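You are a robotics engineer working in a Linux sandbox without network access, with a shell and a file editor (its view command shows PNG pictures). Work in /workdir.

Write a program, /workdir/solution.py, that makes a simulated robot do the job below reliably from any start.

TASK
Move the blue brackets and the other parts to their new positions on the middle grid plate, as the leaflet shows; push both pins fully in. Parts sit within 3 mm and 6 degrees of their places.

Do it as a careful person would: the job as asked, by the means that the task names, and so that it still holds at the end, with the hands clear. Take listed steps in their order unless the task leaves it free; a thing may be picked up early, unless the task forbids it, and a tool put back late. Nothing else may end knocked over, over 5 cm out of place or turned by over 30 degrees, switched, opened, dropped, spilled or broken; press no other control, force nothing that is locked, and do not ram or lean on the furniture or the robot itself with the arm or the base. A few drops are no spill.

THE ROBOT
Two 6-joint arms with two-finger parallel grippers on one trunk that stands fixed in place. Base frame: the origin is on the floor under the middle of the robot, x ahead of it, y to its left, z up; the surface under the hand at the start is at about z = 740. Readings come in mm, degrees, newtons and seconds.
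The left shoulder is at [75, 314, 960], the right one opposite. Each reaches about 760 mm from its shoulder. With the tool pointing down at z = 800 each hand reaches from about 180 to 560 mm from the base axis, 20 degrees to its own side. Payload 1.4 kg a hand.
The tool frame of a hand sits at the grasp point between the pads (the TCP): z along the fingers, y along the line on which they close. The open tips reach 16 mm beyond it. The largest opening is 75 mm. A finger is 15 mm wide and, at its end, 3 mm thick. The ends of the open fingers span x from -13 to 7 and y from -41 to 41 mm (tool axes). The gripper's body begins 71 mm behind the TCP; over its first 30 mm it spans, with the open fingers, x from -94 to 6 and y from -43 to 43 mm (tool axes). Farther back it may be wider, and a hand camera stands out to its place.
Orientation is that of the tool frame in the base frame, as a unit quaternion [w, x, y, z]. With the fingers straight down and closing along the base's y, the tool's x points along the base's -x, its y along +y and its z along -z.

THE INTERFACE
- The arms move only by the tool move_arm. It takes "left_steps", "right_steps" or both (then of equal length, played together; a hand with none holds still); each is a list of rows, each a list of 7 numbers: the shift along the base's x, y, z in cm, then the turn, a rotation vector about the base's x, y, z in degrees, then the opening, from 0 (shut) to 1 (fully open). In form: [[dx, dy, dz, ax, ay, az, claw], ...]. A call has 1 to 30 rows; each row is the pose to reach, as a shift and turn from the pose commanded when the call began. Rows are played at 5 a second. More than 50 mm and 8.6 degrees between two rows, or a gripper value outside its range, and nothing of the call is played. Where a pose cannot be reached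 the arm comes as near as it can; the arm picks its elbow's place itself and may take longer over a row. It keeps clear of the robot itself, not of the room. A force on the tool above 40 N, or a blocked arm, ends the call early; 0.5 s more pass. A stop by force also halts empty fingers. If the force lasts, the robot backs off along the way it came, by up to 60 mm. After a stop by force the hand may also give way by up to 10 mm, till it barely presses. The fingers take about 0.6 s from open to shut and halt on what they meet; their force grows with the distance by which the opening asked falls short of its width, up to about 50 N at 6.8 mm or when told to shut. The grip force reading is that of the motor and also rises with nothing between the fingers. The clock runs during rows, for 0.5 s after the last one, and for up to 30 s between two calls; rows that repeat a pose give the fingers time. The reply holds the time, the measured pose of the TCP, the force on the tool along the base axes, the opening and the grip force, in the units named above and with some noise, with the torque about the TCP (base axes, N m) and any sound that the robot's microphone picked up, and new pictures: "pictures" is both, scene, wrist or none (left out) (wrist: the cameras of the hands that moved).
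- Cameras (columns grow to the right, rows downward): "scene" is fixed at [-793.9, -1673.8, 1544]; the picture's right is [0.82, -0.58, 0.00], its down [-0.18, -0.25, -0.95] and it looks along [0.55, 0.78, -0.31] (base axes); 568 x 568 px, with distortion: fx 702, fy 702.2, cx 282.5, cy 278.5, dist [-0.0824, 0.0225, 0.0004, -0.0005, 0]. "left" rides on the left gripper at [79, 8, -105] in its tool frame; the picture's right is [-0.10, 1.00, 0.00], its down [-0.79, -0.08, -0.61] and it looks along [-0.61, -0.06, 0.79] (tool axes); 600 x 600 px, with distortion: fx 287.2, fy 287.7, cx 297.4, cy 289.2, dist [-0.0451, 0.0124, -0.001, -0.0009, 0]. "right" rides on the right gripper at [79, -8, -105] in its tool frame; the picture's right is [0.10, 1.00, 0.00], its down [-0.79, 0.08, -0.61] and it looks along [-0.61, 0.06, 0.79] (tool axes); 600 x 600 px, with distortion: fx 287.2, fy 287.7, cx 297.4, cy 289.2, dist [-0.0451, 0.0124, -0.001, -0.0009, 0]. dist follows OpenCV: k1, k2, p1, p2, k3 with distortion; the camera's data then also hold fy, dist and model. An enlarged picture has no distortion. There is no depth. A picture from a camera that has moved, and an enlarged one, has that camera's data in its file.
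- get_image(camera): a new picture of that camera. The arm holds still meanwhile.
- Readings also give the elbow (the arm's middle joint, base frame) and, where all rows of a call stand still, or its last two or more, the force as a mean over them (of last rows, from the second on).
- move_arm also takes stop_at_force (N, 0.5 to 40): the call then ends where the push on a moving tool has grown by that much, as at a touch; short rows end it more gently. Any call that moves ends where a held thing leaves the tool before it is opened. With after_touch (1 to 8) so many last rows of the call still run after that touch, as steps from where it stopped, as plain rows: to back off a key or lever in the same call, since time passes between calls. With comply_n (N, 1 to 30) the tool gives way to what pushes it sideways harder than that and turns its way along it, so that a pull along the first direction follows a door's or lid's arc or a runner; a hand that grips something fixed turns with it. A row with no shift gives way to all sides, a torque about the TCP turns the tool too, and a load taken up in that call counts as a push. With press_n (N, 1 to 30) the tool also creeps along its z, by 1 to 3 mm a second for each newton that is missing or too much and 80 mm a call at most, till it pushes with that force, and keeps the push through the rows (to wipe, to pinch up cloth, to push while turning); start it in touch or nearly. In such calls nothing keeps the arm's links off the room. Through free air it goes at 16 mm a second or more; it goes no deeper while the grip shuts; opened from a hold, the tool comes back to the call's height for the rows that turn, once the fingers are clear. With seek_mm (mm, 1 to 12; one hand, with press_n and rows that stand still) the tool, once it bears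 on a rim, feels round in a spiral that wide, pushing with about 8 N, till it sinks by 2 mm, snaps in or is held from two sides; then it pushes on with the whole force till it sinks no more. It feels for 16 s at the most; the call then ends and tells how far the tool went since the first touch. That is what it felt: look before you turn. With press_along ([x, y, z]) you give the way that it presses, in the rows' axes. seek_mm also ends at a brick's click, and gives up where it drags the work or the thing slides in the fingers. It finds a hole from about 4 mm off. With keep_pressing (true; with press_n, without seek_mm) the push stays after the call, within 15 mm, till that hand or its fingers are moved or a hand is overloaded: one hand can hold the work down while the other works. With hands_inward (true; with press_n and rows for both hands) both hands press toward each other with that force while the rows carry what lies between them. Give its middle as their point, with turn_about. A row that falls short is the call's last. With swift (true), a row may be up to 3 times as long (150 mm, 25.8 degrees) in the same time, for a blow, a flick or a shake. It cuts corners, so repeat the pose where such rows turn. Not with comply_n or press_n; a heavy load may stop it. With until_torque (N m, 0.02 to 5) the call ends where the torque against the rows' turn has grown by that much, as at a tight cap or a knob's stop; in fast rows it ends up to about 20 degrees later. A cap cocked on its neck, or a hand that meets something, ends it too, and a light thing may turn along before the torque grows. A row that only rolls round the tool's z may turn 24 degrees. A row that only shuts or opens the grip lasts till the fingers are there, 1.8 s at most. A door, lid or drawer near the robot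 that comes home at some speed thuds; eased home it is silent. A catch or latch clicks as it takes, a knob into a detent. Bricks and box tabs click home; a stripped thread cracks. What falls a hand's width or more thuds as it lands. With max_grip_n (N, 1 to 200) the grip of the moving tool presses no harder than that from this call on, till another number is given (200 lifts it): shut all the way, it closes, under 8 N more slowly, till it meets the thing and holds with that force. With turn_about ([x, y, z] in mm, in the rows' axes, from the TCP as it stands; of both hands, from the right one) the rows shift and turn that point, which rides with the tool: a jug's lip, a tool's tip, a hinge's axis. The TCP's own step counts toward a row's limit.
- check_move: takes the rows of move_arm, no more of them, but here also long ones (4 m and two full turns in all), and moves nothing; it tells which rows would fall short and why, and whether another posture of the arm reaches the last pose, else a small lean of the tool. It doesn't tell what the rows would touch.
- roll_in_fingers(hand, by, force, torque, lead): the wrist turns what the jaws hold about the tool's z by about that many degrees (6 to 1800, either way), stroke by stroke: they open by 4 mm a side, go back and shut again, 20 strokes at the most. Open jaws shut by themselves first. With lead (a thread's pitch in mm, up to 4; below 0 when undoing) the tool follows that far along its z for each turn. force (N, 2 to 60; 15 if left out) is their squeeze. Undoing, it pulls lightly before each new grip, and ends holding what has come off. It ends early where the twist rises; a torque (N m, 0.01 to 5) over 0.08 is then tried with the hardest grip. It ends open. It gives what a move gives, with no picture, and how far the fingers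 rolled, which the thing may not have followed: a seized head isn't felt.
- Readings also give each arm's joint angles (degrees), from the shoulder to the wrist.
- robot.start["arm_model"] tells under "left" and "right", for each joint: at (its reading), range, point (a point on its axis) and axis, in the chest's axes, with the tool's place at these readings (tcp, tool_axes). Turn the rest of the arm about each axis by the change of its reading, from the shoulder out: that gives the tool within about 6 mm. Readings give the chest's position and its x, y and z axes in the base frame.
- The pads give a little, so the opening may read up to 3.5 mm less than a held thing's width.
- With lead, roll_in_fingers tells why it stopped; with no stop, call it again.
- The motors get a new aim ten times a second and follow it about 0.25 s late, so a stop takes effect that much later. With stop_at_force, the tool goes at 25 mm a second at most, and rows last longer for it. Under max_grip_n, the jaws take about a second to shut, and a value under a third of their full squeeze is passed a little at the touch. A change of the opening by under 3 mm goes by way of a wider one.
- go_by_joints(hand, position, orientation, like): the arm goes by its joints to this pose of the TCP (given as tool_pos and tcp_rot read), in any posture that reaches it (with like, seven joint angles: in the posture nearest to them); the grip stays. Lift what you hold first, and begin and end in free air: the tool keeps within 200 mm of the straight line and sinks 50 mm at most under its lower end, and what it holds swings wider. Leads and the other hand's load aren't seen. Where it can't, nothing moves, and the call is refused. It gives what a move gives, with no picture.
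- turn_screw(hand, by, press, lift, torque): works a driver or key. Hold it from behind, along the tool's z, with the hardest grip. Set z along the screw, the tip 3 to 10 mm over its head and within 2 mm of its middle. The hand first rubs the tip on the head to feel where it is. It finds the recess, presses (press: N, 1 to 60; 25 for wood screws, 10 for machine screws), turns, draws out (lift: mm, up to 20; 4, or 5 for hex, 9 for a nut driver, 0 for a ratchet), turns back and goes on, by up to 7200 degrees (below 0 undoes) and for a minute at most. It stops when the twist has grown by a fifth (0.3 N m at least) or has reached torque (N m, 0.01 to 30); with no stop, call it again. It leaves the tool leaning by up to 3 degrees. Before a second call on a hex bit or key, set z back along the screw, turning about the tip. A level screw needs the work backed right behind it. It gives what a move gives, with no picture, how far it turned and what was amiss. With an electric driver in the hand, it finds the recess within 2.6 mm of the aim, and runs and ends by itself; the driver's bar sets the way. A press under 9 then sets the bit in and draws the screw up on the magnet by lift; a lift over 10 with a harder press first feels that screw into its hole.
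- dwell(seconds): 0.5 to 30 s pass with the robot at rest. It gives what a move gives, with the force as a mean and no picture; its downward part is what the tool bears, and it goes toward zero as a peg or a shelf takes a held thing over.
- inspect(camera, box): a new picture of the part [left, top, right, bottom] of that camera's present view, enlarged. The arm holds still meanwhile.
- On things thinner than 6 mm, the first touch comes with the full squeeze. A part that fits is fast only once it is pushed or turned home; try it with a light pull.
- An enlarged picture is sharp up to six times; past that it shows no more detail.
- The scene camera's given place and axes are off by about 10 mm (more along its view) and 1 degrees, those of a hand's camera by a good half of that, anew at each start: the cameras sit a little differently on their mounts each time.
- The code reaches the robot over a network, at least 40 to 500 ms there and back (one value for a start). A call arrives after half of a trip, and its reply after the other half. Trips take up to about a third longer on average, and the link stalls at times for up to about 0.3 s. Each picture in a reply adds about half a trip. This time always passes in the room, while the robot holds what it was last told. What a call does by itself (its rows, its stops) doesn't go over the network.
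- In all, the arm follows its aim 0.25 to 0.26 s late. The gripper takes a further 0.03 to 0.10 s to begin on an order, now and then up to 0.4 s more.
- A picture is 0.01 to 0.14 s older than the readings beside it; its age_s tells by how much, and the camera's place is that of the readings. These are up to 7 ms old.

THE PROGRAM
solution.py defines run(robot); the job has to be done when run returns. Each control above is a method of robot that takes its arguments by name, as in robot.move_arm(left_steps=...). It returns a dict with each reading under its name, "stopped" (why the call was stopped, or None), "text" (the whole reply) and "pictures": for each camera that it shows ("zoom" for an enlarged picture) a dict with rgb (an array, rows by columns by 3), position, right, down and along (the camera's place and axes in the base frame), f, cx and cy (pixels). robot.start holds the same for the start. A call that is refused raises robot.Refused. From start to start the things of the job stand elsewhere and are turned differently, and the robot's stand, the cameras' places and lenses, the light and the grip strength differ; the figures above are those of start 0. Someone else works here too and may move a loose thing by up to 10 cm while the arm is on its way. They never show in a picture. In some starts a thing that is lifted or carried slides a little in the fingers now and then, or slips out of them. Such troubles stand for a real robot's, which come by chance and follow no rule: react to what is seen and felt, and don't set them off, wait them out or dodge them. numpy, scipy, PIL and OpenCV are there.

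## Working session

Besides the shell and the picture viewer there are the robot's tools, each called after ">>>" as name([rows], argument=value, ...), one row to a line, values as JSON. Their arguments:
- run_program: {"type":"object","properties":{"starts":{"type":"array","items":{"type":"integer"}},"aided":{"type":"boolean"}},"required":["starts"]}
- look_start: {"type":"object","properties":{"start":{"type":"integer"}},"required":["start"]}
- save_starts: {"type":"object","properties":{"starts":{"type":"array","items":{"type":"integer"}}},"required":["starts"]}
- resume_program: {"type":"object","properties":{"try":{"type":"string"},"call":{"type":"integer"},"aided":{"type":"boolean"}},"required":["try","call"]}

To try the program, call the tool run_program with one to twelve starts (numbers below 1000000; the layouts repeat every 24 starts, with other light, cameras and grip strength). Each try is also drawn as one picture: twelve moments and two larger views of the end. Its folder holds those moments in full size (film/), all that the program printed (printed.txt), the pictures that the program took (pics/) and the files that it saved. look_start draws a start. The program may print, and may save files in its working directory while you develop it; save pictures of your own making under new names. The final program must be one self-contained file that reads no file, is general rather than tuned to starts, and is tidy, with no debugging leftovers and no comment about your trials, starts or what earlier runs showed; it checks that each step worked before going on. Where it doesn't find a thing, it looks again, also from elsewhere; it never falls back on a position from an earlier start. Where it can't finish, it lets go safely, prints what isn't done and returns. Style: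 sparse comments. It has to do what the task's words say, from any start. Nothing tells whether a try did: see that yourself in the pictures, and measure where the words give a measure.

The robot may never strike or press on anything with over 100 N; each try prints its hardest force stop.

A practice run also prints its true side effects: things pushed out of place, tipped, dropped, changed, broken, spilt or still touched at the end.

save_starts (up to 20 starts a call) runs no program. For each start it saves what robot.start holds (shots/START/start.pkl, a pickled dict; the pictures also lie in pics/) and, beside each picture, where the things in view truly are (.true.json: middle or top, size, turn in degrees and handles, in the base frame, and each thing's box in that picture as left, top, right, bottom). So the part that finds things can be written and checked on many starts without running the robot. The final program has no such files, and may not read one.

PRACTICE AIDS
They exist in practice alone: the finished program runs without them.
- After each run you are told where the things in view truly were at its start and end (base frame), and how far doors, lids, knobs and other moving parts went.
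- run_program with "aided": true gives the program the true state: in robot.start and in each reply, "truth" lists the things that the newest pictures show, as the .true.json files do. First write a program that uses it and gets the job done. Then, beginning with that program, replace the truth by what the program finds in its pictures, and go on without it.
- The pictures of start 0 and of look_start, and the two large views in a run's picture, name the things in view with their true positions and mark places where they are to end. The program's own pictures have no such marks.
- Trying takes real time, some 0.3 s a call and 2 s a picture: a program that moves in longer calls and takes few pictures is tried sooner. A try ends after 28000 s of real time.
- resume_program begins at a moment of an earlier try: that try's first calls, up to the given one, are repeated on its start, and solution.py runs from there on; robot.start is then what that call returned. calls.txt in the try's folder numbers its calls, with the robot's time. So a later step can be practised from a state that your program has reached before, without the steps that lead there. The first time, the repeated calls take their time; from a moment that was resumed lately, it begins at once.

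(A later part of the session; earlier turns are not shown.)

```bash
cd /workdir; cat src/a_head.py src/b_shapes.py src/e_models.py src/f_arm.py
```

```text
"""Rebuilds the test fixture on the middle grid plate, guided by the hand cameras.

Poses are 4x4 matrices in mm. The hole grids fix where a camera truly is; parts are
found by fitting their outlines to the edges in its picture.
"""
import itertools
from collections import namedtuple
from functools import cached_property, lru_cache

import cv2
import numpy as np
from scipy.spatial import ConvexHull
from scipy.spatial.transform import Rotation

PITCH = 50.0
TABLE = 740.0
EYE = 23.1
WIDEST = 75.0
ATTEMPTS = 10
WORKSPACE = (200, -620), (800, 620)
PARKING, HANDOVER = 3.0, 6.0
LEAST_BEND = 25.0
EASE = 3.0
JOINTS = [0, 1, 3, 4, 5, 6]
MEETING = np.array([400.0, 0, 880])
PAD = np.array([-1.5, 0, 10])
UP = np.array([0.0, 0.0, 1.0])


# ---------------------------------------------------------------- poses

def pose(p=(0, 0, 0), turn=(0, 0, 0)):
    T = np.eye(4)
    T[:3, :3] = cv2.Rodrigues(np.radians(np.array(turn, float)))[0]
    T[:3, 3] = p
    return T


def inv(T):
    out = np.eye(4)
    out[:3, :3] = T[:3, :3].T
    out[:3, 3] = -T[:3, :3].T @ T[:3, 3]
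    return out


def apply(T, P):
    return np.asarray(P, float) @ T[:3, :3].T + T[:3, 3]


def nudge(T, d):
    """Shifts by d[:3] and turns by d[3:] degrees about the pose's origin, in base axes."""
    out = pose(T[:3, 3] + d[:3], d[3:] if len(d) > 3 else (0, 0, 0))
    out[:3, :3] = out[:3, :3] @ T[:3, :3]
    return out


def gap(A, B):
    """The nudge that takes B to A."""
    turn = Rotation.from_matrix(A[:3, :3] @ B[:3, :3].T).as_rotvec(degrees=True)
    return np.r_[A[:3, 3] - B[:3, 3], turn]


def norm(v):
    return np.linalg.norm(v, axis=-1)


def unit(v):
    return v / np.maximum(norm(v), 1e-9)[..., None]


def spread(sigmas, T=None):
    """Covariance of a pose from its sigmas along T's axes, or along the base's."""
    A = np.kron(np.eye(2), np.eye(3) if T is None else T[:3, :3])
    return A @ np.diag(np.square(np.array(sigmas, float))) @ A.T


# ---------------------------------------------------------------- shapes

def trace(ends, inner, eye, step):
    """Points along edges, their outward normals, and points that must be in sight for them."""
    run = ends[:, 1] - ends[:, 0]
    total = np.r_[0, np.cumsum(norm(run))]
    s = np.arange(step / 2, total[-1], step)
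    i = np.searchsorted(total, s) - 1
    P = ends[i, 0] + unit(run[i]) * (s - total[i])[:, None]
    N = unit(np.cross(run[i], P - eye))
    N *= np.sign(((P - inner) * N).sum(1))[:, None]
    return P, N, P + 0.3 * N + 1.2 * unit(eye - P)


class Solid:
    """A convex piece: its face planes, and its edges with the two faces at each."""
    tone = 0

    def __init__(self, points, drawn=True):
        hull = ConvexHull(points)
        self.drawn = drawn
        self.points = hull.points[hull.vertices]
        self.centre = self.points.mean(0)
        self.radius = norm(self.points - self.centre).max()
        _, first, face = np.unique(np.round(hull.equations, 3) + 0.0, axis=0,
                                   return_index=True, return_inverse=True)
        face = face.ravel()
        self.planes = hull.equations[first]
        edges = np.array([(*np.delete(hull.simplices[i], k), face[i], face[j])
                          for i, row in enumerate(hull.neighbors) for k, j in enumerate(row)
                          if face[i] < face[j]])
        self.ends = hull.points[edges[:, :2]]
        self.faces = edges[:, 2:]

    def depth(self, P):
        """Signed distance of points, below zero inside."""
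        return (P @ self.planes[:, :3].T + self.planes[:, 3]).max(-1)

    def blocks(self, eye, P, grow):
        a = self.planes[:, :3] @ eye + self.planes[:, 3] - grow
        b = (P - eye) @ self.planes[:, :3].T
        b[np.abs(b) < 1e-9] = 1e-9
        t = -a / b
        enter = np.where(b < 0, t, 0).max(1)
        leave = np.where(b > 0, t, 1).min(1)
        return enter < np.minimum(leave, 1)

    def outline(self, eye, step):
        front = self.planes[:, :3] @ eye + self.planes[:, 3] > 0
        return trace(self.ends[front[self.faces[:, 0]] != front[self.faces[:, 1]]], self.centre, eye, step)


class Wire:
    """A run of edges that is always seen as a silhouette."""
    drawn, tone = True, 0

    def __init__(self, points):
        self.centre = points.mean(0)
        self.ends = np.stack([points[:-1], points[1:]], 1)

    def outline(self, eye, step):
        return trace(self.ends, self.centre, eye, step)


class Ring:
    """A disc or a chamfered bore in a face; tone is -1 if darker inside, 1 if lighter."""
    drawn = True

    def __init__(self, centre, radius, tone=0, chamfer=0.0, axis=UP):
        self.centre, self.axis = np.array(centre, float), np.array(axis, float)
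        self.radius, self.tone, self.chamfer = radius, tone, chamfer
        u = unit(np.cross(self.axis, (1.0, 0.1, 0.2)))
        self.plane = np.array([u, np.cross(self.axis, u)])

    def outline(self, eye, step):
        out = arc(1, int(np.clip(9 * self.radius / step, 6, 24))) @ self.plane
        sight = unit(eye - self.centre)
        rise = sight @ self.axis
        rim = self.centre + (self.radius + self.chamfer) * out
        P = np.where((out @ sight > rise)[:, None], rim, rim - self.chamfer * (out + self.axis))
        N = unit(np.cross(np.cross(self.axis, out), P - eye))
        N *= np.sign((N * out).sum(1))[:, None]
        seen = slice(None if rise > 0.3 else 0)
        return P[seen], N[seen], rim[seen] + 0.4 * self.axis


def bevel(profile, lo, hi, c):
    """A convex outline drawn out from lo to hi along z, with chamfered rims."""
    profile = np.array(profile, float)
    side = unit(np.roll(profile, -1, 0) - profile)
    out = np.c_[side[:, 1], -side[:, 0]]
    out *= np.sign(((profile - profile.mean(0)) * out).sum(1))[:, None]
    both = out + np.roll(out, 1, 0)
    inner = profile - c * both / (both * out).sum(1)[:, None]
    return np.vstack([np.c_[ring, np.full(len(ring), z)] for ring, z in
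                      ((inner, lo), (profile, lo + c), (profile, hi - c), (inner, hi))])


def arc(r, n=24, lo=0.0, hi=360.0):
    a = np.radians(np.linspace(lo, hi, n, endpoint=hi - lo < 360))
    return r * np.c_[np.cos(a), np.sin(a)]


def slab(length, width, lo, hi, corner=1.5, c=0.6):
    centres = np.array([(1, 1), (-1, 1), (-1, -1), (1, -1)]) * (length / 2 - corner, width / 2 - corner)
    profile = np.vstack([p + arc(corner, 3, 90 * k, 90 * k + 90) for k, p in enumerate(centres)])
    return bevel(profile, lo, hi, c)


def lathe(*radius_at_z, n=20):
    return np.vstack([np.c_[arc(r, n), np.full(n, z)] for r, z in radius_at_z])


def box(x, y, z):
    return np.array(list(itertools.product(x, y, z)), float)


# ---------------------------------------------------------------- the kit (origin at the seat, x along the part)

def grid(nx, ny):
    return box(np.arange(nx) - (nx - 1) / 2, np.arange(ny) - (ny - 1) / 2, [0]) * PITCH


def peg(x):
    return Solid(lathe((4, 0), (4, -7), (2.6, -10), n=12) + (x, 0, 0))


def plate_model(nx, ny):
    return [Solid(slab(nx * PITCH - 0.2, ny * PITCH - 0.2, -20, 0, 4, 0.8)),
            *(Ring(p, 4.2, -1, 1.2) for p in grid(nx, ny))]


def riser_model():
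    return [Solid(slab(74, 28, 0, 20, 2)), peg(-25), peg(25), *(Ring((x, 0, 20), 4.1, -1, 1.2) for x in (-25, 25))]


def bracket_model():
    profile = np.vstack([[(-17, 7), (17, 7)], arc(14, 13, 5, 175) + (0, EYE)])
    lugs = [Solid(bevel(profile, y, y + 7, 0.5)[:, [0, 2, 1]]) for y in (-14, 7)]
    return [Solid(slab(70, 28, 0, 9, 2)), *lugs, peg(-25), peg(25), *(Ring((x, 0, 9.2), 4, 1) for x in (-25, 25))]


def pillar_model():
    return [Solid(lathe((9.4, 0), (10, 0.6), (10, 17.6), (9.4, 18.2), n=28)),
            Solid(lathe((3, 17), (3, 24.5), (1.5, 27), n=12)), peg(0)]


def link_model():
    return [Solid(slab(180, 26, -6, 6, 4)[:, [0, 2, 1]] + (0, 0, 13))]


def strip_model():
    return [Solid(slab(130, 50, 0, 6, 3, 0.4)), *(Ring((x, 0, 6), 3.6, 0, 1) for x in (-50, 50))]


def pin_model():
    """Its origin is under the head, and x runs to the tip."""
    return [Solid(lathe((7.3, -16), (8, -15.3), (8, -0.5), (7.5, 0))[:, [2, 0, 1]]),
            Solid(lathe((4, -1), (4, 31), (1.8, 38), n=12)[:, [2, 0, 1]])]


def cradle_model():
    """The room that the cradle may take up to either side of one of its pins."""
    rails = [Solid(box(x, y, (4, top)), drawn=False) for x, top in (((7, 15), 19), ((29, 37), 23))
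             for y in ((-69, -4.5), (4.5, 69))]
    return [Solid(box((-16.5, 39.5), (-69, 69), (0, 7)), drawn=False), *rails]


HOLE = Solid(lathe((6.5, 0), (6.5, -0.5), n=10))


# ---------------------------------------------------------------- the arms

class Chain:
    """Kinematics of one arm: a turret, three pitch joints and a two-axis wrist."""

    def __init__(self, start, hand):
        model = start["arm_model"][hand]
        chest = pose(start["chest position"])
        chest[:3, :3] = Rotation.from_matrix(np.array(start["chest axes"]).T).as_matrix()
        self.at, self.range = np.array(model["at"])[JOINTS], np.array(model["range"])[JOINTS]
        self.points = P = apply(chest, np.array(model["point"])[JOINTS])
        self.axes = unit(np.array(model["axis"])[JOINTS] @ chest[:3, :3].T)
        tool = pose(model["tcp"])
        tool[:3, :3] = Rotation.from_matrix(np.array(model["tool_axes"]).T).as_matrix()
        self.tool = chest @ tool
        wrist = P[5] + self.axes[5] * ((P[4] - P[5]) @ self.axes[5])
        self.wrist = apply(inv(self.tool), wrist)
        self.shoulder = np.array([norm(P[1, :2] - P[0, :2]), P[1, 2]])
        self.links = norm(np.diff([P[1], P[2], P[3], wrist], axis=0))
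        out = unit(P[1] - P[0]) * (1, 1, 0)
        side = np.cross(UP, out)
        self.sense = np.sign((self.axes * [UP, side, side, side, out, self.tool[:3, 2]]).sum(1))
        self.zero = np.zeros(6)
        self.zero = self.at - self.solve(self.tool)

    def forward(self, q):
        """The tool's pose, and the joints' points and axes."""
        T, points, axes = np.eye(4), [], []
        for point, axis, angle in zip(self.points, self.axes, q - self.at):
            points.append(apply(T, point))
            axes.append(T[:3, :3] @ axis)
            T = T @ pose(point, axis * angle) @ pose(-point)
        return T @ self.tool, np.array(points), np.array(axes)

    def solve(self, T, bend=0.0):
        """Joint angles with the elbow up; the tool is drawn in till the elbow has that bend."""
        wrist, x, z = apply(T, self.wrist), T[:3, 0], T[:3, 2]
        dx, dy = wrist[:2] - self.points[0, :2]
        out = np.array([dx, dy, 0]) / np.hypot(dx, dy)
        side = np.array([-out[1], out[0], 0])
        hang = np.arctan2(z @ out, -z[2])
        upper, fore, last = self.links
        r = np.hypot(dx, dy) - last * np.sin(hang) - self.shoulder[0]
        h = wrist[2] + last * np.cos(hang) - self.shoulder[1]
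        span = upper ** 2 + fore ** 2 + 2 * upper * fore * np.cos(np.radians(bend))
        r = min(r, np.sqrt(max(span - h * h, 0)))
        elbow = np.arccos(np.clip((r * r + h * h - upper ** 2 - fore ** 2) / (2 * upper * fore), -1, 1))
        pitch = np.arctan2(r, h) - np.arctan2(fore * np.sin(elbow), upper + fore * np.cos(elbow))
        axis = out * np.cos(hang) + UP * np.sin(hang)
        return self.zero + self.sense * np.degrees([
            np.arctan2(dy, dx), pitch, elbow, np.pi - hang - pitch - elbow,
            np.arcsin(np.clip(z @ side, -1, 1)), np.arctan2(axis @ T[:3, 1], -axis @ x)])

    def slack(self, q):
        """Degrees to spare before a joint nears its limit or the elbow is nearly straight."""
        return min((q - self.range[:, 0]).min() - 4, (self.range[:, 1] - q).min() - 4, (q[2] - self.zero[2] - LEAST_BEND) / 2)

    def within(self, q, margin):
        return np.clip(q, self.range[:, 0] + margin, self.range[:, 1] - margin)


class Arm:
    """One arm, with a Kalman filter on how its true pose differs from its readings.

    The state holds joint offsets, sag under gravity, shifts of the base and of the tool,
    and a passing error per joint. Backlash is followed from the way each joint last turned.
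    """
    SIGMA = np.r_[2, 1.5, 1.5, 2, 2, 2, [0.8] * 6, 11, 11, 5, 1.5, 1.5, 1.5, 0.4, 0.4, 0.4]
    PASSING = np.array([0.08, 0.08, 0.12, 0.25, 0.2, 0.15])
    BACKLASH = np.array([0.115, 0.04, 0, 0, 0.04, 0.03])

    def __init__(self, robot, hand):
        self.robot, self.hand, self.chain = robot, hand, Chain(robot.start, hand)
        self.state, self.cov = np.zeros(27), np.diag(np.r_[self.SIGMA, self.PASSING] ** 2)
        self.lash, self.lag, self.q = np.zeros(6), np.zeros(6), self.chain.at
        self.take(robot.start)
        self.aim = self.home = self.read
        self.opening = WIDEST
        self.mount = inv(self.read) @ View(robot.start["pictures"][hand]).read
        self.mount_cov = spread([3, 3, 7, 0.4, 0.4, 0.4], self.mount)
        self.held = self.held_width = self.grip = self.grip_cov = self.white = None

    def take(self, reply):
        self.read = pose(reply[self.hand + "_tool_pos"])
        self.read[:3, :3] = Rotation.from_quat(np.roll(reply[self.hand + "_tcp_rot"], -1)).as_matrix()
        self.width = reply[self.hand + "_gripper_width"]
        self.force = np.array(reply[self.hand + "_contact_force"])
        q = self.chain.solve(self.read)
        turned, self.q = q - self.q, q
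        self.lash = np.clip(self.lash - turned, -self.BACKLASH, self.BACKLASH)
        kept = np.exp(-0.1 - norm(turned) / 25)
        fade = np.r_[np.ones(21), np.full(6, kept)]
        self.state *= fade
        self.cov = self.cov * np.outer(fade, fade) + np.diag(np.r_[np.zeros(21), self.PASSING ** 2 * (1 - kept ** 2)])

    def effect(self, q):
        """How the state shifts and turns the tool at these joint angles."""
        T, points, axes = self.chain.forward(q)
        J = np.vstack([np.radians(np.cross(axes, T[:3, 3] - points)).T, axes.T])
        lever = (axes * np.cross(UP, apply(T, (-40, 0, -90)) - points)).sum(1) / 400
        return np.hstack([J, J * lever, np.eye(6)[:, :3], np.kron(np.eye(2), T[:3, :3]), J])

    def error(self, q, lash=0.0):
        H = self.effect(q)
        return H @ self.state + H[:, :6] @ (lash + np.zeros(6))

    @property
    def T(self):
        return nudge(self.read, self.error(self.q, self.lash))

    @property
    def doubt(self):
        H = self.effect(self.q)
        return H @ self.cov @ H.T

    def learn(self, true, cov):
        """Takes in a tool pose that was fitted with self.doubt as its prior."""
        H, doubt = self.effect(self.q), self.doubt
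        gain = self.cov @ H.T @ np.linalg.inv(doubt)
        for _ in range(2):
            self.state += gain @ gap(true, self.T)
        self.cov -= gain @ (doubt - cov) @ gain.T

    def reading_for(self, T):
        read = T
        for _ in range(2):
            read = nudge(T, -self.error(self.chain.solve(read, LEAST_BEND / 2)))
        return read

    def play(self, aims, opening=None, picture=False, **options):
        """Plays commanded poses as rows; returns the reply of the last call."""
        self.opening = self.opening if opening is None else float(np.clip(opening, 0, WIDEST))
        for first in range(0, len(aims), 30):
            part = aims[first:first + 30]
            rows = [[*map(float, gap(aim, self.aim) * (0.1, 0.1, 0.1, 1, 1, 1)), self.opening / WIDEST] for aim in part]
            shown = "wrist" if picture and first + 30 >= len(aims) else "none"
            reply = self.robot.move_arm(**{self.hand + "_steps": rows}, pictures=shown, **options)
            self.take(reply)
            self.aim = part[-1]
            if reply["stopped"] or "out of reach" in reply["text"]:
                self.aim = self.read
                break
        return reply

    def line(self, goal, step=8.0):
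        d = gap(goal, self.aim)
        n = int(np.ceil(max(norm(d[:3]) / step, norm(d[3:]) / 4, 1)))
        return [nudge(self.aim, d * k / n) for k in range(1, n + 1)]

    def shift(self, d, step=8.0, **options):
        goal = nudge(self.aim, np.array(d, float))
        goal = self.chain.forward(self.chain.within(self.chain.solve(goal, LEAST_BEND - 7), 1))[0]
        return self.play(self.line(goal, step) + [goal], **options)

    def correct(self, T, pressing=(0, 0, 0), **options):
        """Moves the true tool to T, allowing for its mean lag, except for what comes of pressing that way."""
        lag, way = gap(self.aim, self.read), np.r_[pressing, 0, 0, 0]
        self.lag += 0.5 * (lag - self.lag - way * (way @ (lag - self.lag)))
        return self.shift(gap(T, self.T) + self.lag - lag, **options)

    def unbend(self):
        """Goes by the joints to a higher pose well within their limits."""
        q = self.chain.within(self.chain.solve(nudge(self.read, 70 * UP), LEAST_BEND + 10), 12)
        T = self.chain.forward(q)[0]
        turn = np.roll(Rotation.from_matrix(T[:3, :3]).as_quat(), 1)
        self.take(self.robot.go_by_joints(hand=self.hand, position=T[:3, 3].tolist(), orientation=turn.tolist(),
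                                          like=np.insert(q, 2, 0).tolist()))
        self.aim = T

    def snap(self):
        return View(self.robot.get_image(camera=self.hand)["pictures"][self.hand])
```

```bash
cd /workdir; cat src/g_hand.py src/h_plan.py
```

```text
# ---------------------------------------------------------------- the gripper (tool axes)

FINGER = np.array([(16, -8.2, 3.2), (-8.3, -29, 7.4), (-34, -53, 18.1), (-47, -77, 25), (-56, -97, 30)])
FINGER_FRONT = 5.0
CAMERA_BOX = (73, 99), (-21, 21), (-134, -106)
WRIST_BOX = (-75, -13), (-30, 30), (-230, -130)


def tool_turn(yaw, lean, tilt=0.0):
    """The tool pointing down, leaning toward yaw with its camera behind."""
    return pose(turn=(0, 0, yaw)) @ pose(turn=(tilt, 0, 0)) @ pose(turn=(0, 180 - lean, 0))


def finger_section(z, width, side):
    back, thick = (np.interp(-z, -FINGER[:, 0], FINGER[:, k]) for k in (1, 2))
    return back, side * width / 2, side * (width / 2 + thick)


def finger_edges(width):
    return [Wire(np.array([(5, 18.1, -34), (5, 7.4, -8.3), (5, 3.2, 16), (5, -0.5, 16), (-8.1, 0, 16), (-43.6, 0, -34)])
                 * (1, side, 1) + (0, side * width / 2, 0)) for side in (-1, 1)]


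@lru_cache(None)
def hand_model(width, whole=False):
    """The fingers and the body that the hand's camera sees; if whole, the camera and the wrist too."""
    def section(z, side):
        back, inner, outer = finger_section(z, width, side)
        return box((back, FINGER_FRONT), (inner, outer), [z])

    pieces = [np.vstack([section(a, side), section(b, side)]) for side in (-1, 1) for a, b in ((16, -8.3), (-8.3, -56))]
    pieces.append(box((-97, 9), (-max(46, width / 2 + 33), max(46, width / 2 + 33)), (-130, -51)))
    if whole:
        pieces += [box(*CAMERA_BOX), box((9, 73), (-21, 21), (-150, -115)), box(*WRIST_BOX)]
    return [Solid(points, drawn=False) for points in pieces]


@lru_cache(None)
def hand_points(width):
    """Points on the fingers, the body and the camera, for clearance checks."""
    points = [box(np.linspace(-97, 7, 7), np.linspace(-1, 1, 7) * max(44, width / 2 + 31), (-55, -87)),
              *(box(*(np.linspace(*ends, 3) for ends in size)) for size in (CAMERA_BOX, WRIST_BOX))]
    for z, side in itertools.product((16, 11, 5, -2, -9, -17, -25, -34, -47), (-1, 1)):
        back, inner, outer = finger_section(z, width, side)
        points.append(box(np.linspace(back, FINGER_FRONT, int((FINGER_FRONT - back) / 9) + 2), (inner, outer), [z]))
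    return np.vstack(points)


# ---------------------------------------------------------------- grasps

Grasp = namedtuple("Grasp", "cost width opening taking holding")
Grasp.__doc__ = "The tool's pose on a part as it takes it, and once the part lies flat on the pads."
FLIPS = [(0, 0, 0), (0, 0, 180), (180, 0, 0), (0, 180, 0)]
ACROSS = {"x": pose(turn=(0, 0, 90)), "y": pose(), "z": pose(turn=(90, 0, 0))}


class Kind:
    """A sort of part: its shape and the grasps that it allows.

    sides is how low the fingertips go on it and where its flanks end; lead is the way out of
    its seat, mates are the points that meet the seat, turns the poses that look the same.
    pinches, as (axis, width, spots), are other places to take it by when it lies askew.
    """

    def __init__(self, model, width, sides, lead, mates, pinches, shifts=(0,), tilts=(0,), turns=FLIPS[:2],
                 tinted=1, feed=(6, -2, -7, -12), down=0.9, play=2.5):
        self.model, self.width, self.sides, self.pinches = model, width, sides, pinches
        self.feed, self.down, self.play = feed, down, play
        self.lead, self.mates = np.array(lead, float), np.array(mates, float)
        self.grasps = [Grasp(((lean - 8) / 28) ** 2 + ((shift - shifts[0]) / 28) ** 2 + abs(tilt) / 4 + 2 * (tilt != 0),
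                             width, min(width + 18, WIDEST), self.upright(lean, shift, tilt), self.upright(lean, shift, 0))
                       for lean, shift, tilt in itertools.product(range(-35, 51, 5), shifts, tilts)]
        self.grasps.sort(key=lambda grasp: grasp.cost)
        solids = [piece for piece in model if isinstance(piece, Solid)]
        self.corners = np.vstack([solid.points for solid in solids])
        self.body = Solid(np.round(np.vstack([solid.points for solid in solids[:tinted]]))).points
        self.points = np.vstack([np.linspace(a, b, int(norm(b - a) / 9) + 2) for solid in solids
                                 for a, b in solid.ends if norm(b - a) > 2.2])
        self.points = np.unique(np.round(self.points / 2) * 2, axis=0)
        self.centre = (self.corners.min(0) + self.corners.max(0)) / 2
        self.radius = norm(self.corners - self.centre).max()
        self.turns = [pose(self.centre, turn) @ pose(-self.centre) for turn in turns]

    def upright(self, lean, shift, tilt):
        G = tool_turn(0, lean, tilt)
        G[:3, 3] = (shift, 0, 0) - apply(G, PAD)
        G[2, 3] += self.sides[0] - apply(G, box((-8.2, 5), (-self.width / 2, self.width / 2), [16]))[:, 2].min()
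        G[:3, 3] -= G[:3, 1] * (G[:3, 1] @ (G[:3, 3] - (shift, 0, np.mean(self.sides))))
        return G

    def apart(self, A, B):
        """How far the part's farthest point is from its place in B, taking equal poses as one."""
        return min(norm(apply(A @ turn, self.corners) - apply(B, self.corners)).max() for turn in self.turns)

    def meets(self, G, opening):
        hand = Thing("hand", hand_model(opening), G)
        return hand.depth(self.points, 2).min() < 0 or Thing("", self.model, inv(G)).depth(hand_points(opening), 2).min() < 0.5

    @cached_property
    def all_grasps(self):
        grasps = list(self.grasps)
        for axis, width, spots in self.pinches:
            opening = min(width + 14, WIDEST)
            for spot, angle, flip, shallow in itertools.product(spots, range(0, 360, 15), (0, 180), (0, 3)):
                at = pose(spot) @ ACROSS[axis] @ pose(turn=(0, angle, 0)) @ pose(turn=(0, 0, flip))
                G = at @ pose(-PAD - shallow * UP)
                if not (self.meets(G, width + 3) or self.meets(G, opening)):
                    cost = 2 + shallow / 3 + norm(spot - self.centre) / 30 + 4 * (opening < width + 8)
                    grasps += [Grasp(cost + abs(tilt) / 8, width, opening, at @ pose(turn=(tilt, 0, 0)) @ inv(at) @ G, G)
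                               for tilt in (0, -16, 16)]
        return sorted(grasps, key=lambda grasp: grasp.cost)


TILTS = (0, -7, 7, -11, 11, -14, 14, -17, 17)
PEGS = [(-25, 0, -10), (25, 0, -10)]
RISER = Kind(riser_model(), 28, (5, 20), (0, 0, 10), PEGS,
             [("y", 28, box((0, 22), [0], (7, 13))), ("z", 20, box((0, 11), (-6, 6), [10]))], (0, -12, 12), TILTS)
BRACKET = Kind(bracket_model(), 28, (7, 30), (0, 0, 10), PEGS,
               [("y", 28, [(0, 0, 12), (0, 0, 20), (0, 0, 29), (26, 0, 4.5)]), ("z", 9, box([29], (-11, 11), [4.5])),
                ("z", 37, box([0], (-9, 9), [18.5])), ("x", 29, box([0], (-9, 9), [22])),
                ("x", 70, box([0], (-6, 6), [4.5]))], tinted=3)
PILLAR = Kind(pillar_model(), 20, (3.5, 18), (0, 0, 10), [(0, 0, -10)],
              [("y", 20, box([0], [0], (3, 9, 15))), ("y", 8, [(0, 0, -7)])], turns=[(0, 0, a) for a in range(0, 360, 15)])
LINK = Kind(link_model(), 12, (9, 26), (0, 0, 28), [(-75, 0, 0), (75, 0, 0)],
            [("y", 12, box((0, 40), [0], (9, 17))), ("z", 26, box((0, 25, 45), (-1.5, 1.5), [13]))],
            (0, -12, 12, -24, 24, -34, 34), turns=FLIPS, feed=(23, 14, 7, 2.5, 2.5, 2.5, 2.5), down=4, play=1.6)
STRIP = Kind(strip_model(), 50, (-6, 6), (0, 0, 9), [(-50, 0, 0), (50, 0, 0)],
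             [("y", 50, box((0, 25, 48), [0], (3, 7))), ("z", 6, [*box((0, 35), (-15, 15), [3]), (52, 0, 3)])],
             (0, -15, 15, -30, 30, -45, 45), TILTS, turns=FLIPS)
PIN = Kind(pin_model(), 16, (-5, 5), (-38, 0, 0), [(38, 0, 0)],
           [("y", 16, [(-8, 0, 0)]), ("y", 8, box((12, 22), [0], [0]))], (-12.5,),
           turns=[(a, 0, 0) for a in range(0, 360, 10)], tinted=2, feed=(34, 26, 17, 8, 0, -7), down=4)


# ---------------------------------------------------------------- planning

class Trouble(Exception):
    """A step didn't work; the part is looked for and the step is tried again."""


class Stuck(Exception):
    """The job cannot go on."""


class Part(Thing):
    """A part of the job. seated says that it sits in holes, so that its pose is exact."""

    def __init__(self, name, kind, colour):
        super().__init__(name, kind.model, None)
        self.kind, self.colour, self.seated = kind, colour, False

    def put(self, T, seated=False):
        self.T, self.seated, self.grow = T, seated, 0.0 if seated else 1.0


def clearance(points, obstacles):
    return min([points[:, 2].min() - TABLE] + [thing.depth(points).min() for thing in obstacles])


def approach(tool):
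    """The steepest way to and from this tool pose that stays between the pads."""
    return unit(UP - tool[2, 1] * tool[:3, 1] - 0.8 * abs(tool[2, 1]) * tool[:3, 2])


def stance_cost(arm, tool, opening, away, obstacles, ease):
    """How awkward it is to work at this tool pose and to leave it by the shift away; ease narrows the margins."""
    ends, points = (tool, nudge(tool, away)), hand_points(opening)
    tips, there = points[:, 2] > -3, apply(tool, points)
    if there[:, 2].min() < TABLE - ease or min(arm.chain.slack(arm.chain.solve(T)) for T in ends) < -8:
        return np.inf
    room = ease + min(clearance(there[tips], obstacles) + 1, clearance(there[~tips], obstacles) - 2)
    if room < 1 or ease + min(clearance(there + away * k, obstacles) for k in (0.4, 1)) < 0.5:
        return np.inf
    slack = ease + min(arm.chain.slack(arm.chain.solve(arm.reading_for(T))) for T in ends)
    return 3 * np.exp(-slack / 4) + 3 * np.exp(-(room - 1) / 1.5) + tool[2, 1] ** 2 if slack > 0 else np.inf


def best_stance(arm, kind, T, G, opening, obstacles, seat, ease):
    """The cheapest of the part's equal poses for this grasp, with its cost; seat if it is put there."""
    options = [(option, tool) for option in (T @ turn for turn in kind.turns) for tool in [option @ G] if tool[2, 2] < -0.2]
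    options.sort(key=lambda pair: pair[1][2, 1] ** 2 - min(arm.chain.slack(arm.chain.solve(pair[1])), 25) / 50)
    best = np.inf, None
    for option, tool in options[:4]:
        away = T[:3, :3] @ (kind.lead + 10 * unit(kind.lead)) if seat else 24 * approach(tool)
        cost = stance_cost(arm, tool, opening, away, obstacles, ease)
        if cost < best[0] and (seat or not kind.meets(inv(option) @ nudge(tool, away / 2), opening)):
            best = cost, option
    return best


def hands_apart(first, second, rel):
    """Whether two hands with these openings keep clear, the second being at rel from the first."""
    return all(Thing("hand", hand_model(a, True), T).depth(hand_points(b), 4).min() > 3
               for a, b, T in ((first, second, inv(rel)), (second, first, rel)))


@lru_cache(None)
def offering_poses(arm):
    """Tool poses between the arms at which this arm has room to spare in all joints."""
    turns = itertools.product(range(0, 360, 20), range(-30, 91, 15), range(-75, 76, 15))
    poses = [pose(MEETING) @ tool_turn(*turn) for turn in turns]
    return np.array([T for T in poses if arm.chain.slack(arm.chain.solve(T)) > 12])


Meeting = namedtuple("Meeting", "taker grasp tool")


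class Planner:
    """Chooses hands and grasps for a move, by way of a parking place or a hand-over if need be."""

    def __init__(self, arms, kind, goal, stations, obstacles):
        self.arms, self.kind, self.obstacles = arms, kind, obstacles
        self.goal, self.stations, self.known = goal, stations, {}

    def stance(self, arm, T, G, opening, seat, ease=0.0):
        key = arm.hand, T.tobytes(), G.tobytes(), opening, seat, ease
            self.known[key] = best_stance(arm, self.kind, T, G, opening, self.obstacles, seat, ease)

    def first_step(self, T):
        """The arm, the grasp and the pose by which to pick the part up, or None."""
        return (self.take(T, self.kind.grasps, PARKING + 1.5, 0)[1] or self.take(T, self.kind.grasps, 13, 1)[1]
                or self.take(T, self.kind.all_grasps, 28, 2)[1])

    def any_grasp(self, T):
        """The easiest way to lift the part, wherever it can be taken from there."""
        options = [(cost + grasp.cost, (arm, grasp, at)) for grasp, arm in itertools.product(self.kind.all_grasps, self.arms)
                   for cost, at in [self.stance(arm, T, grasp.taking, grasp.opening, False)] if cost < np.inf]
        return min(options, key=lambda option: option[0], default=(0, None))[1]

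    def take(self, T, grasps, limit, detours):
        best = limit, None
        for grasp, arm in itertools.product(grasps, self.arms):
            if grasp.cost < best[0]:
                cost, at = self.stance(arm, T, grasp.taking, grasp.opening, False)
                if cost + grasp.cost < best[0]:
                    rest, step = self.onward(arm, grasp, best[0] - cost - grasp.cost, detours)
                    if step is not None:
                        best = cost + grasp.cost + rest, (arm, grasp, at)
        return best

    def onward(self, arm, grasp, limit, detours, ease=0.0):
        """The cost and the next step with the part in hand: a pose to put it at, a meeting, or None."""
        cost, at = self.stance(arm, self.goal, grasp.holding, grasp.opening, True, ease)
        best = (cost, at) if cost < limit else (limit, None)
        for rest, station in self.parking if detours > 0 and PARKING < best[0] else ():
            if rest < best[0]:
                cost, at = self.stance(arm, station, grasp.holding, grasp.opening, True, ease)
                best = (rest + cost, at) if rest + cost < best[0] else best
        for rest, taker, second in self.receiving if detours > 1 and HANDOVER < best[0] else ():
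            if rest < best[0] - 1 and taker is not arm:
                tool = self.meet(arm, grasp, taker, second)
                if tool is not None:
                    return rest, Meeting(taker, second, tool)
        return best

    @cached_property
    def parking(self):
        routes = [(self.take(station, self.kind.grasps, 6, 0), station) for station in self.stations]
        return sorted(((PARKING + cost, station) for (cost, step), station in routes if step), key=lambda r: r[0])

    @cached_property
    def receiving(self):
        """Grasps in which a hand can take the part over and get it to its goal, cheapest first."""
        options = []
        for grasp, arm in itertools.product(self.kind.all_grasps, self.arms):
            if grasp.cost < 3.2 and np.allclose(grasp.taking, grasp.holding):
                rest, step = self.onward(arm, grasp, 9, 1)
                if step is not None:
                    options += [(HANDOVER + grasp.cost + rest, arm, grasp._replace(holding=turn @ grasp.holding))
                                for turn in self.kind.turns[::len(self.kind.turns) // 12 or 1]]
        return sorted(options, key=lambda option: option[0])

    def meet(self, giver, first, taker, second):
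        """Where the giver holds the part out so that the taker can come at it, or None."""
        rel = inv(first.holding) @ second.holding
        if rel[2, 2] > 0.5 or not all(
                hands_apart(first.width, second.opening, rel @ pose(-back * UP))
                and hands_apart(first.opening, second.width, pose(back * UP) @ rel) for back in (0, 15)):
            return None
        A = offering_poses(giver)
        B = A @ rel
        wrists = [T[:, :3, :3] @ arm.chain.wrist + T[:, :3, 3] for arm, T in ((giver, A), (taker, B))]
        apart = (wrists[0] - wrists[1])[:, 1] * np.sign(giver.home[1, 3])
        for k in np.argsort(-apart + 120 * np.maximum(A[:, 2, 2], B[:, 2, 2])):
            if apart[k] > 150 and B[k, 2, 2] < 0.1 and all(
                    arm.chain.slack(arm.chain.solve(T @ pose(-back * UP))) > 9
                    and clearance(apply(T, hand_points(WIDEST)), self.obstacles) > 12
                    for arm, T, back in ((taker, B[k], 0), (taker, B[k], 80), (giver, A[k], 60))):
                return A[k]
        return None


def joint_path(chain, knots):
    """Poses along straight runs in joint space that start and end gently."""
    poses = []
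    for a, b in zip(knots, knots[1:]):
        probe = [chain.forward(a + (b - a) * t)[0] for t in np.linspace(0, 1, 7)]
        steps = np.array([gap(B, A) for A, B in zip(probe, probe[1:])])
        size = 6 * max(norm(steps[:, :3]).max() / 42, norm(steps[:, 3:]).max() / 7.5)
        if size > 0.02:
            t = np.linspace(0, np.pi, int(np.ceil(size * np.pi / 2)) + 2)[1:]
            poses += [chain.forward(a + (b - a) * s)[0] for s in (1 - np.cos(t)) / 2]
    return poses


def plan_travel(arm, goal, obstacles):
    """Commanded poses that take the tool to goal, over the obstacles."""
    chain, first, last = arm.chain, arm.aim, arm.reading_for(goal)
    if chain.slack(chain.solve(last)) < -6:
        raise Trouble(f"the {arm.hand} hand can't reach there")
    points = hand_points(round(arm.width if arm.held else arm.opening))
    if arm.held:
        points = np.vstack([points, apply(arm.grip, arm.held.kind.points)])

    def joints(T, z=None):
        q = chain.solve(T) if z is None else chain.solve(nudge(T, UP * max(z - T[2, 3], 0)), LEAST_BEND + 6)
        return chain.within(q, 1 if z is None else 5)

    def room(T):
        return clearance(apply(nudge(T, arm.error(chain.solve(T))), points), obstacles)

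    ends = [(T[:3, 3], room(T)) for T in (first, last)]
    tried = []
    for level in (None, *np.arange(20, 181, 25) + min(first[2, 3], last[2, 3])):
        via = [] if level is None else [joints(first, level), joints(last, level)]
        poses = joint_path(chain, [joints(first), *via, joints(last)]) or [last]
        spare = min(room(T) - min(14, *(r - 1.5 + 0.2 * norm(T[:3, 3] - p) for p, r in ends)) for T in poses)
        if spare >= 0:
            return poses
        tried.append((spare, poses))
    spare, poses = max(tried, key=lambda result: result[0])
    if spare < -12:
        raise Trouble(f"there is no free way for the {arm.hand} hand")
    return poses
```

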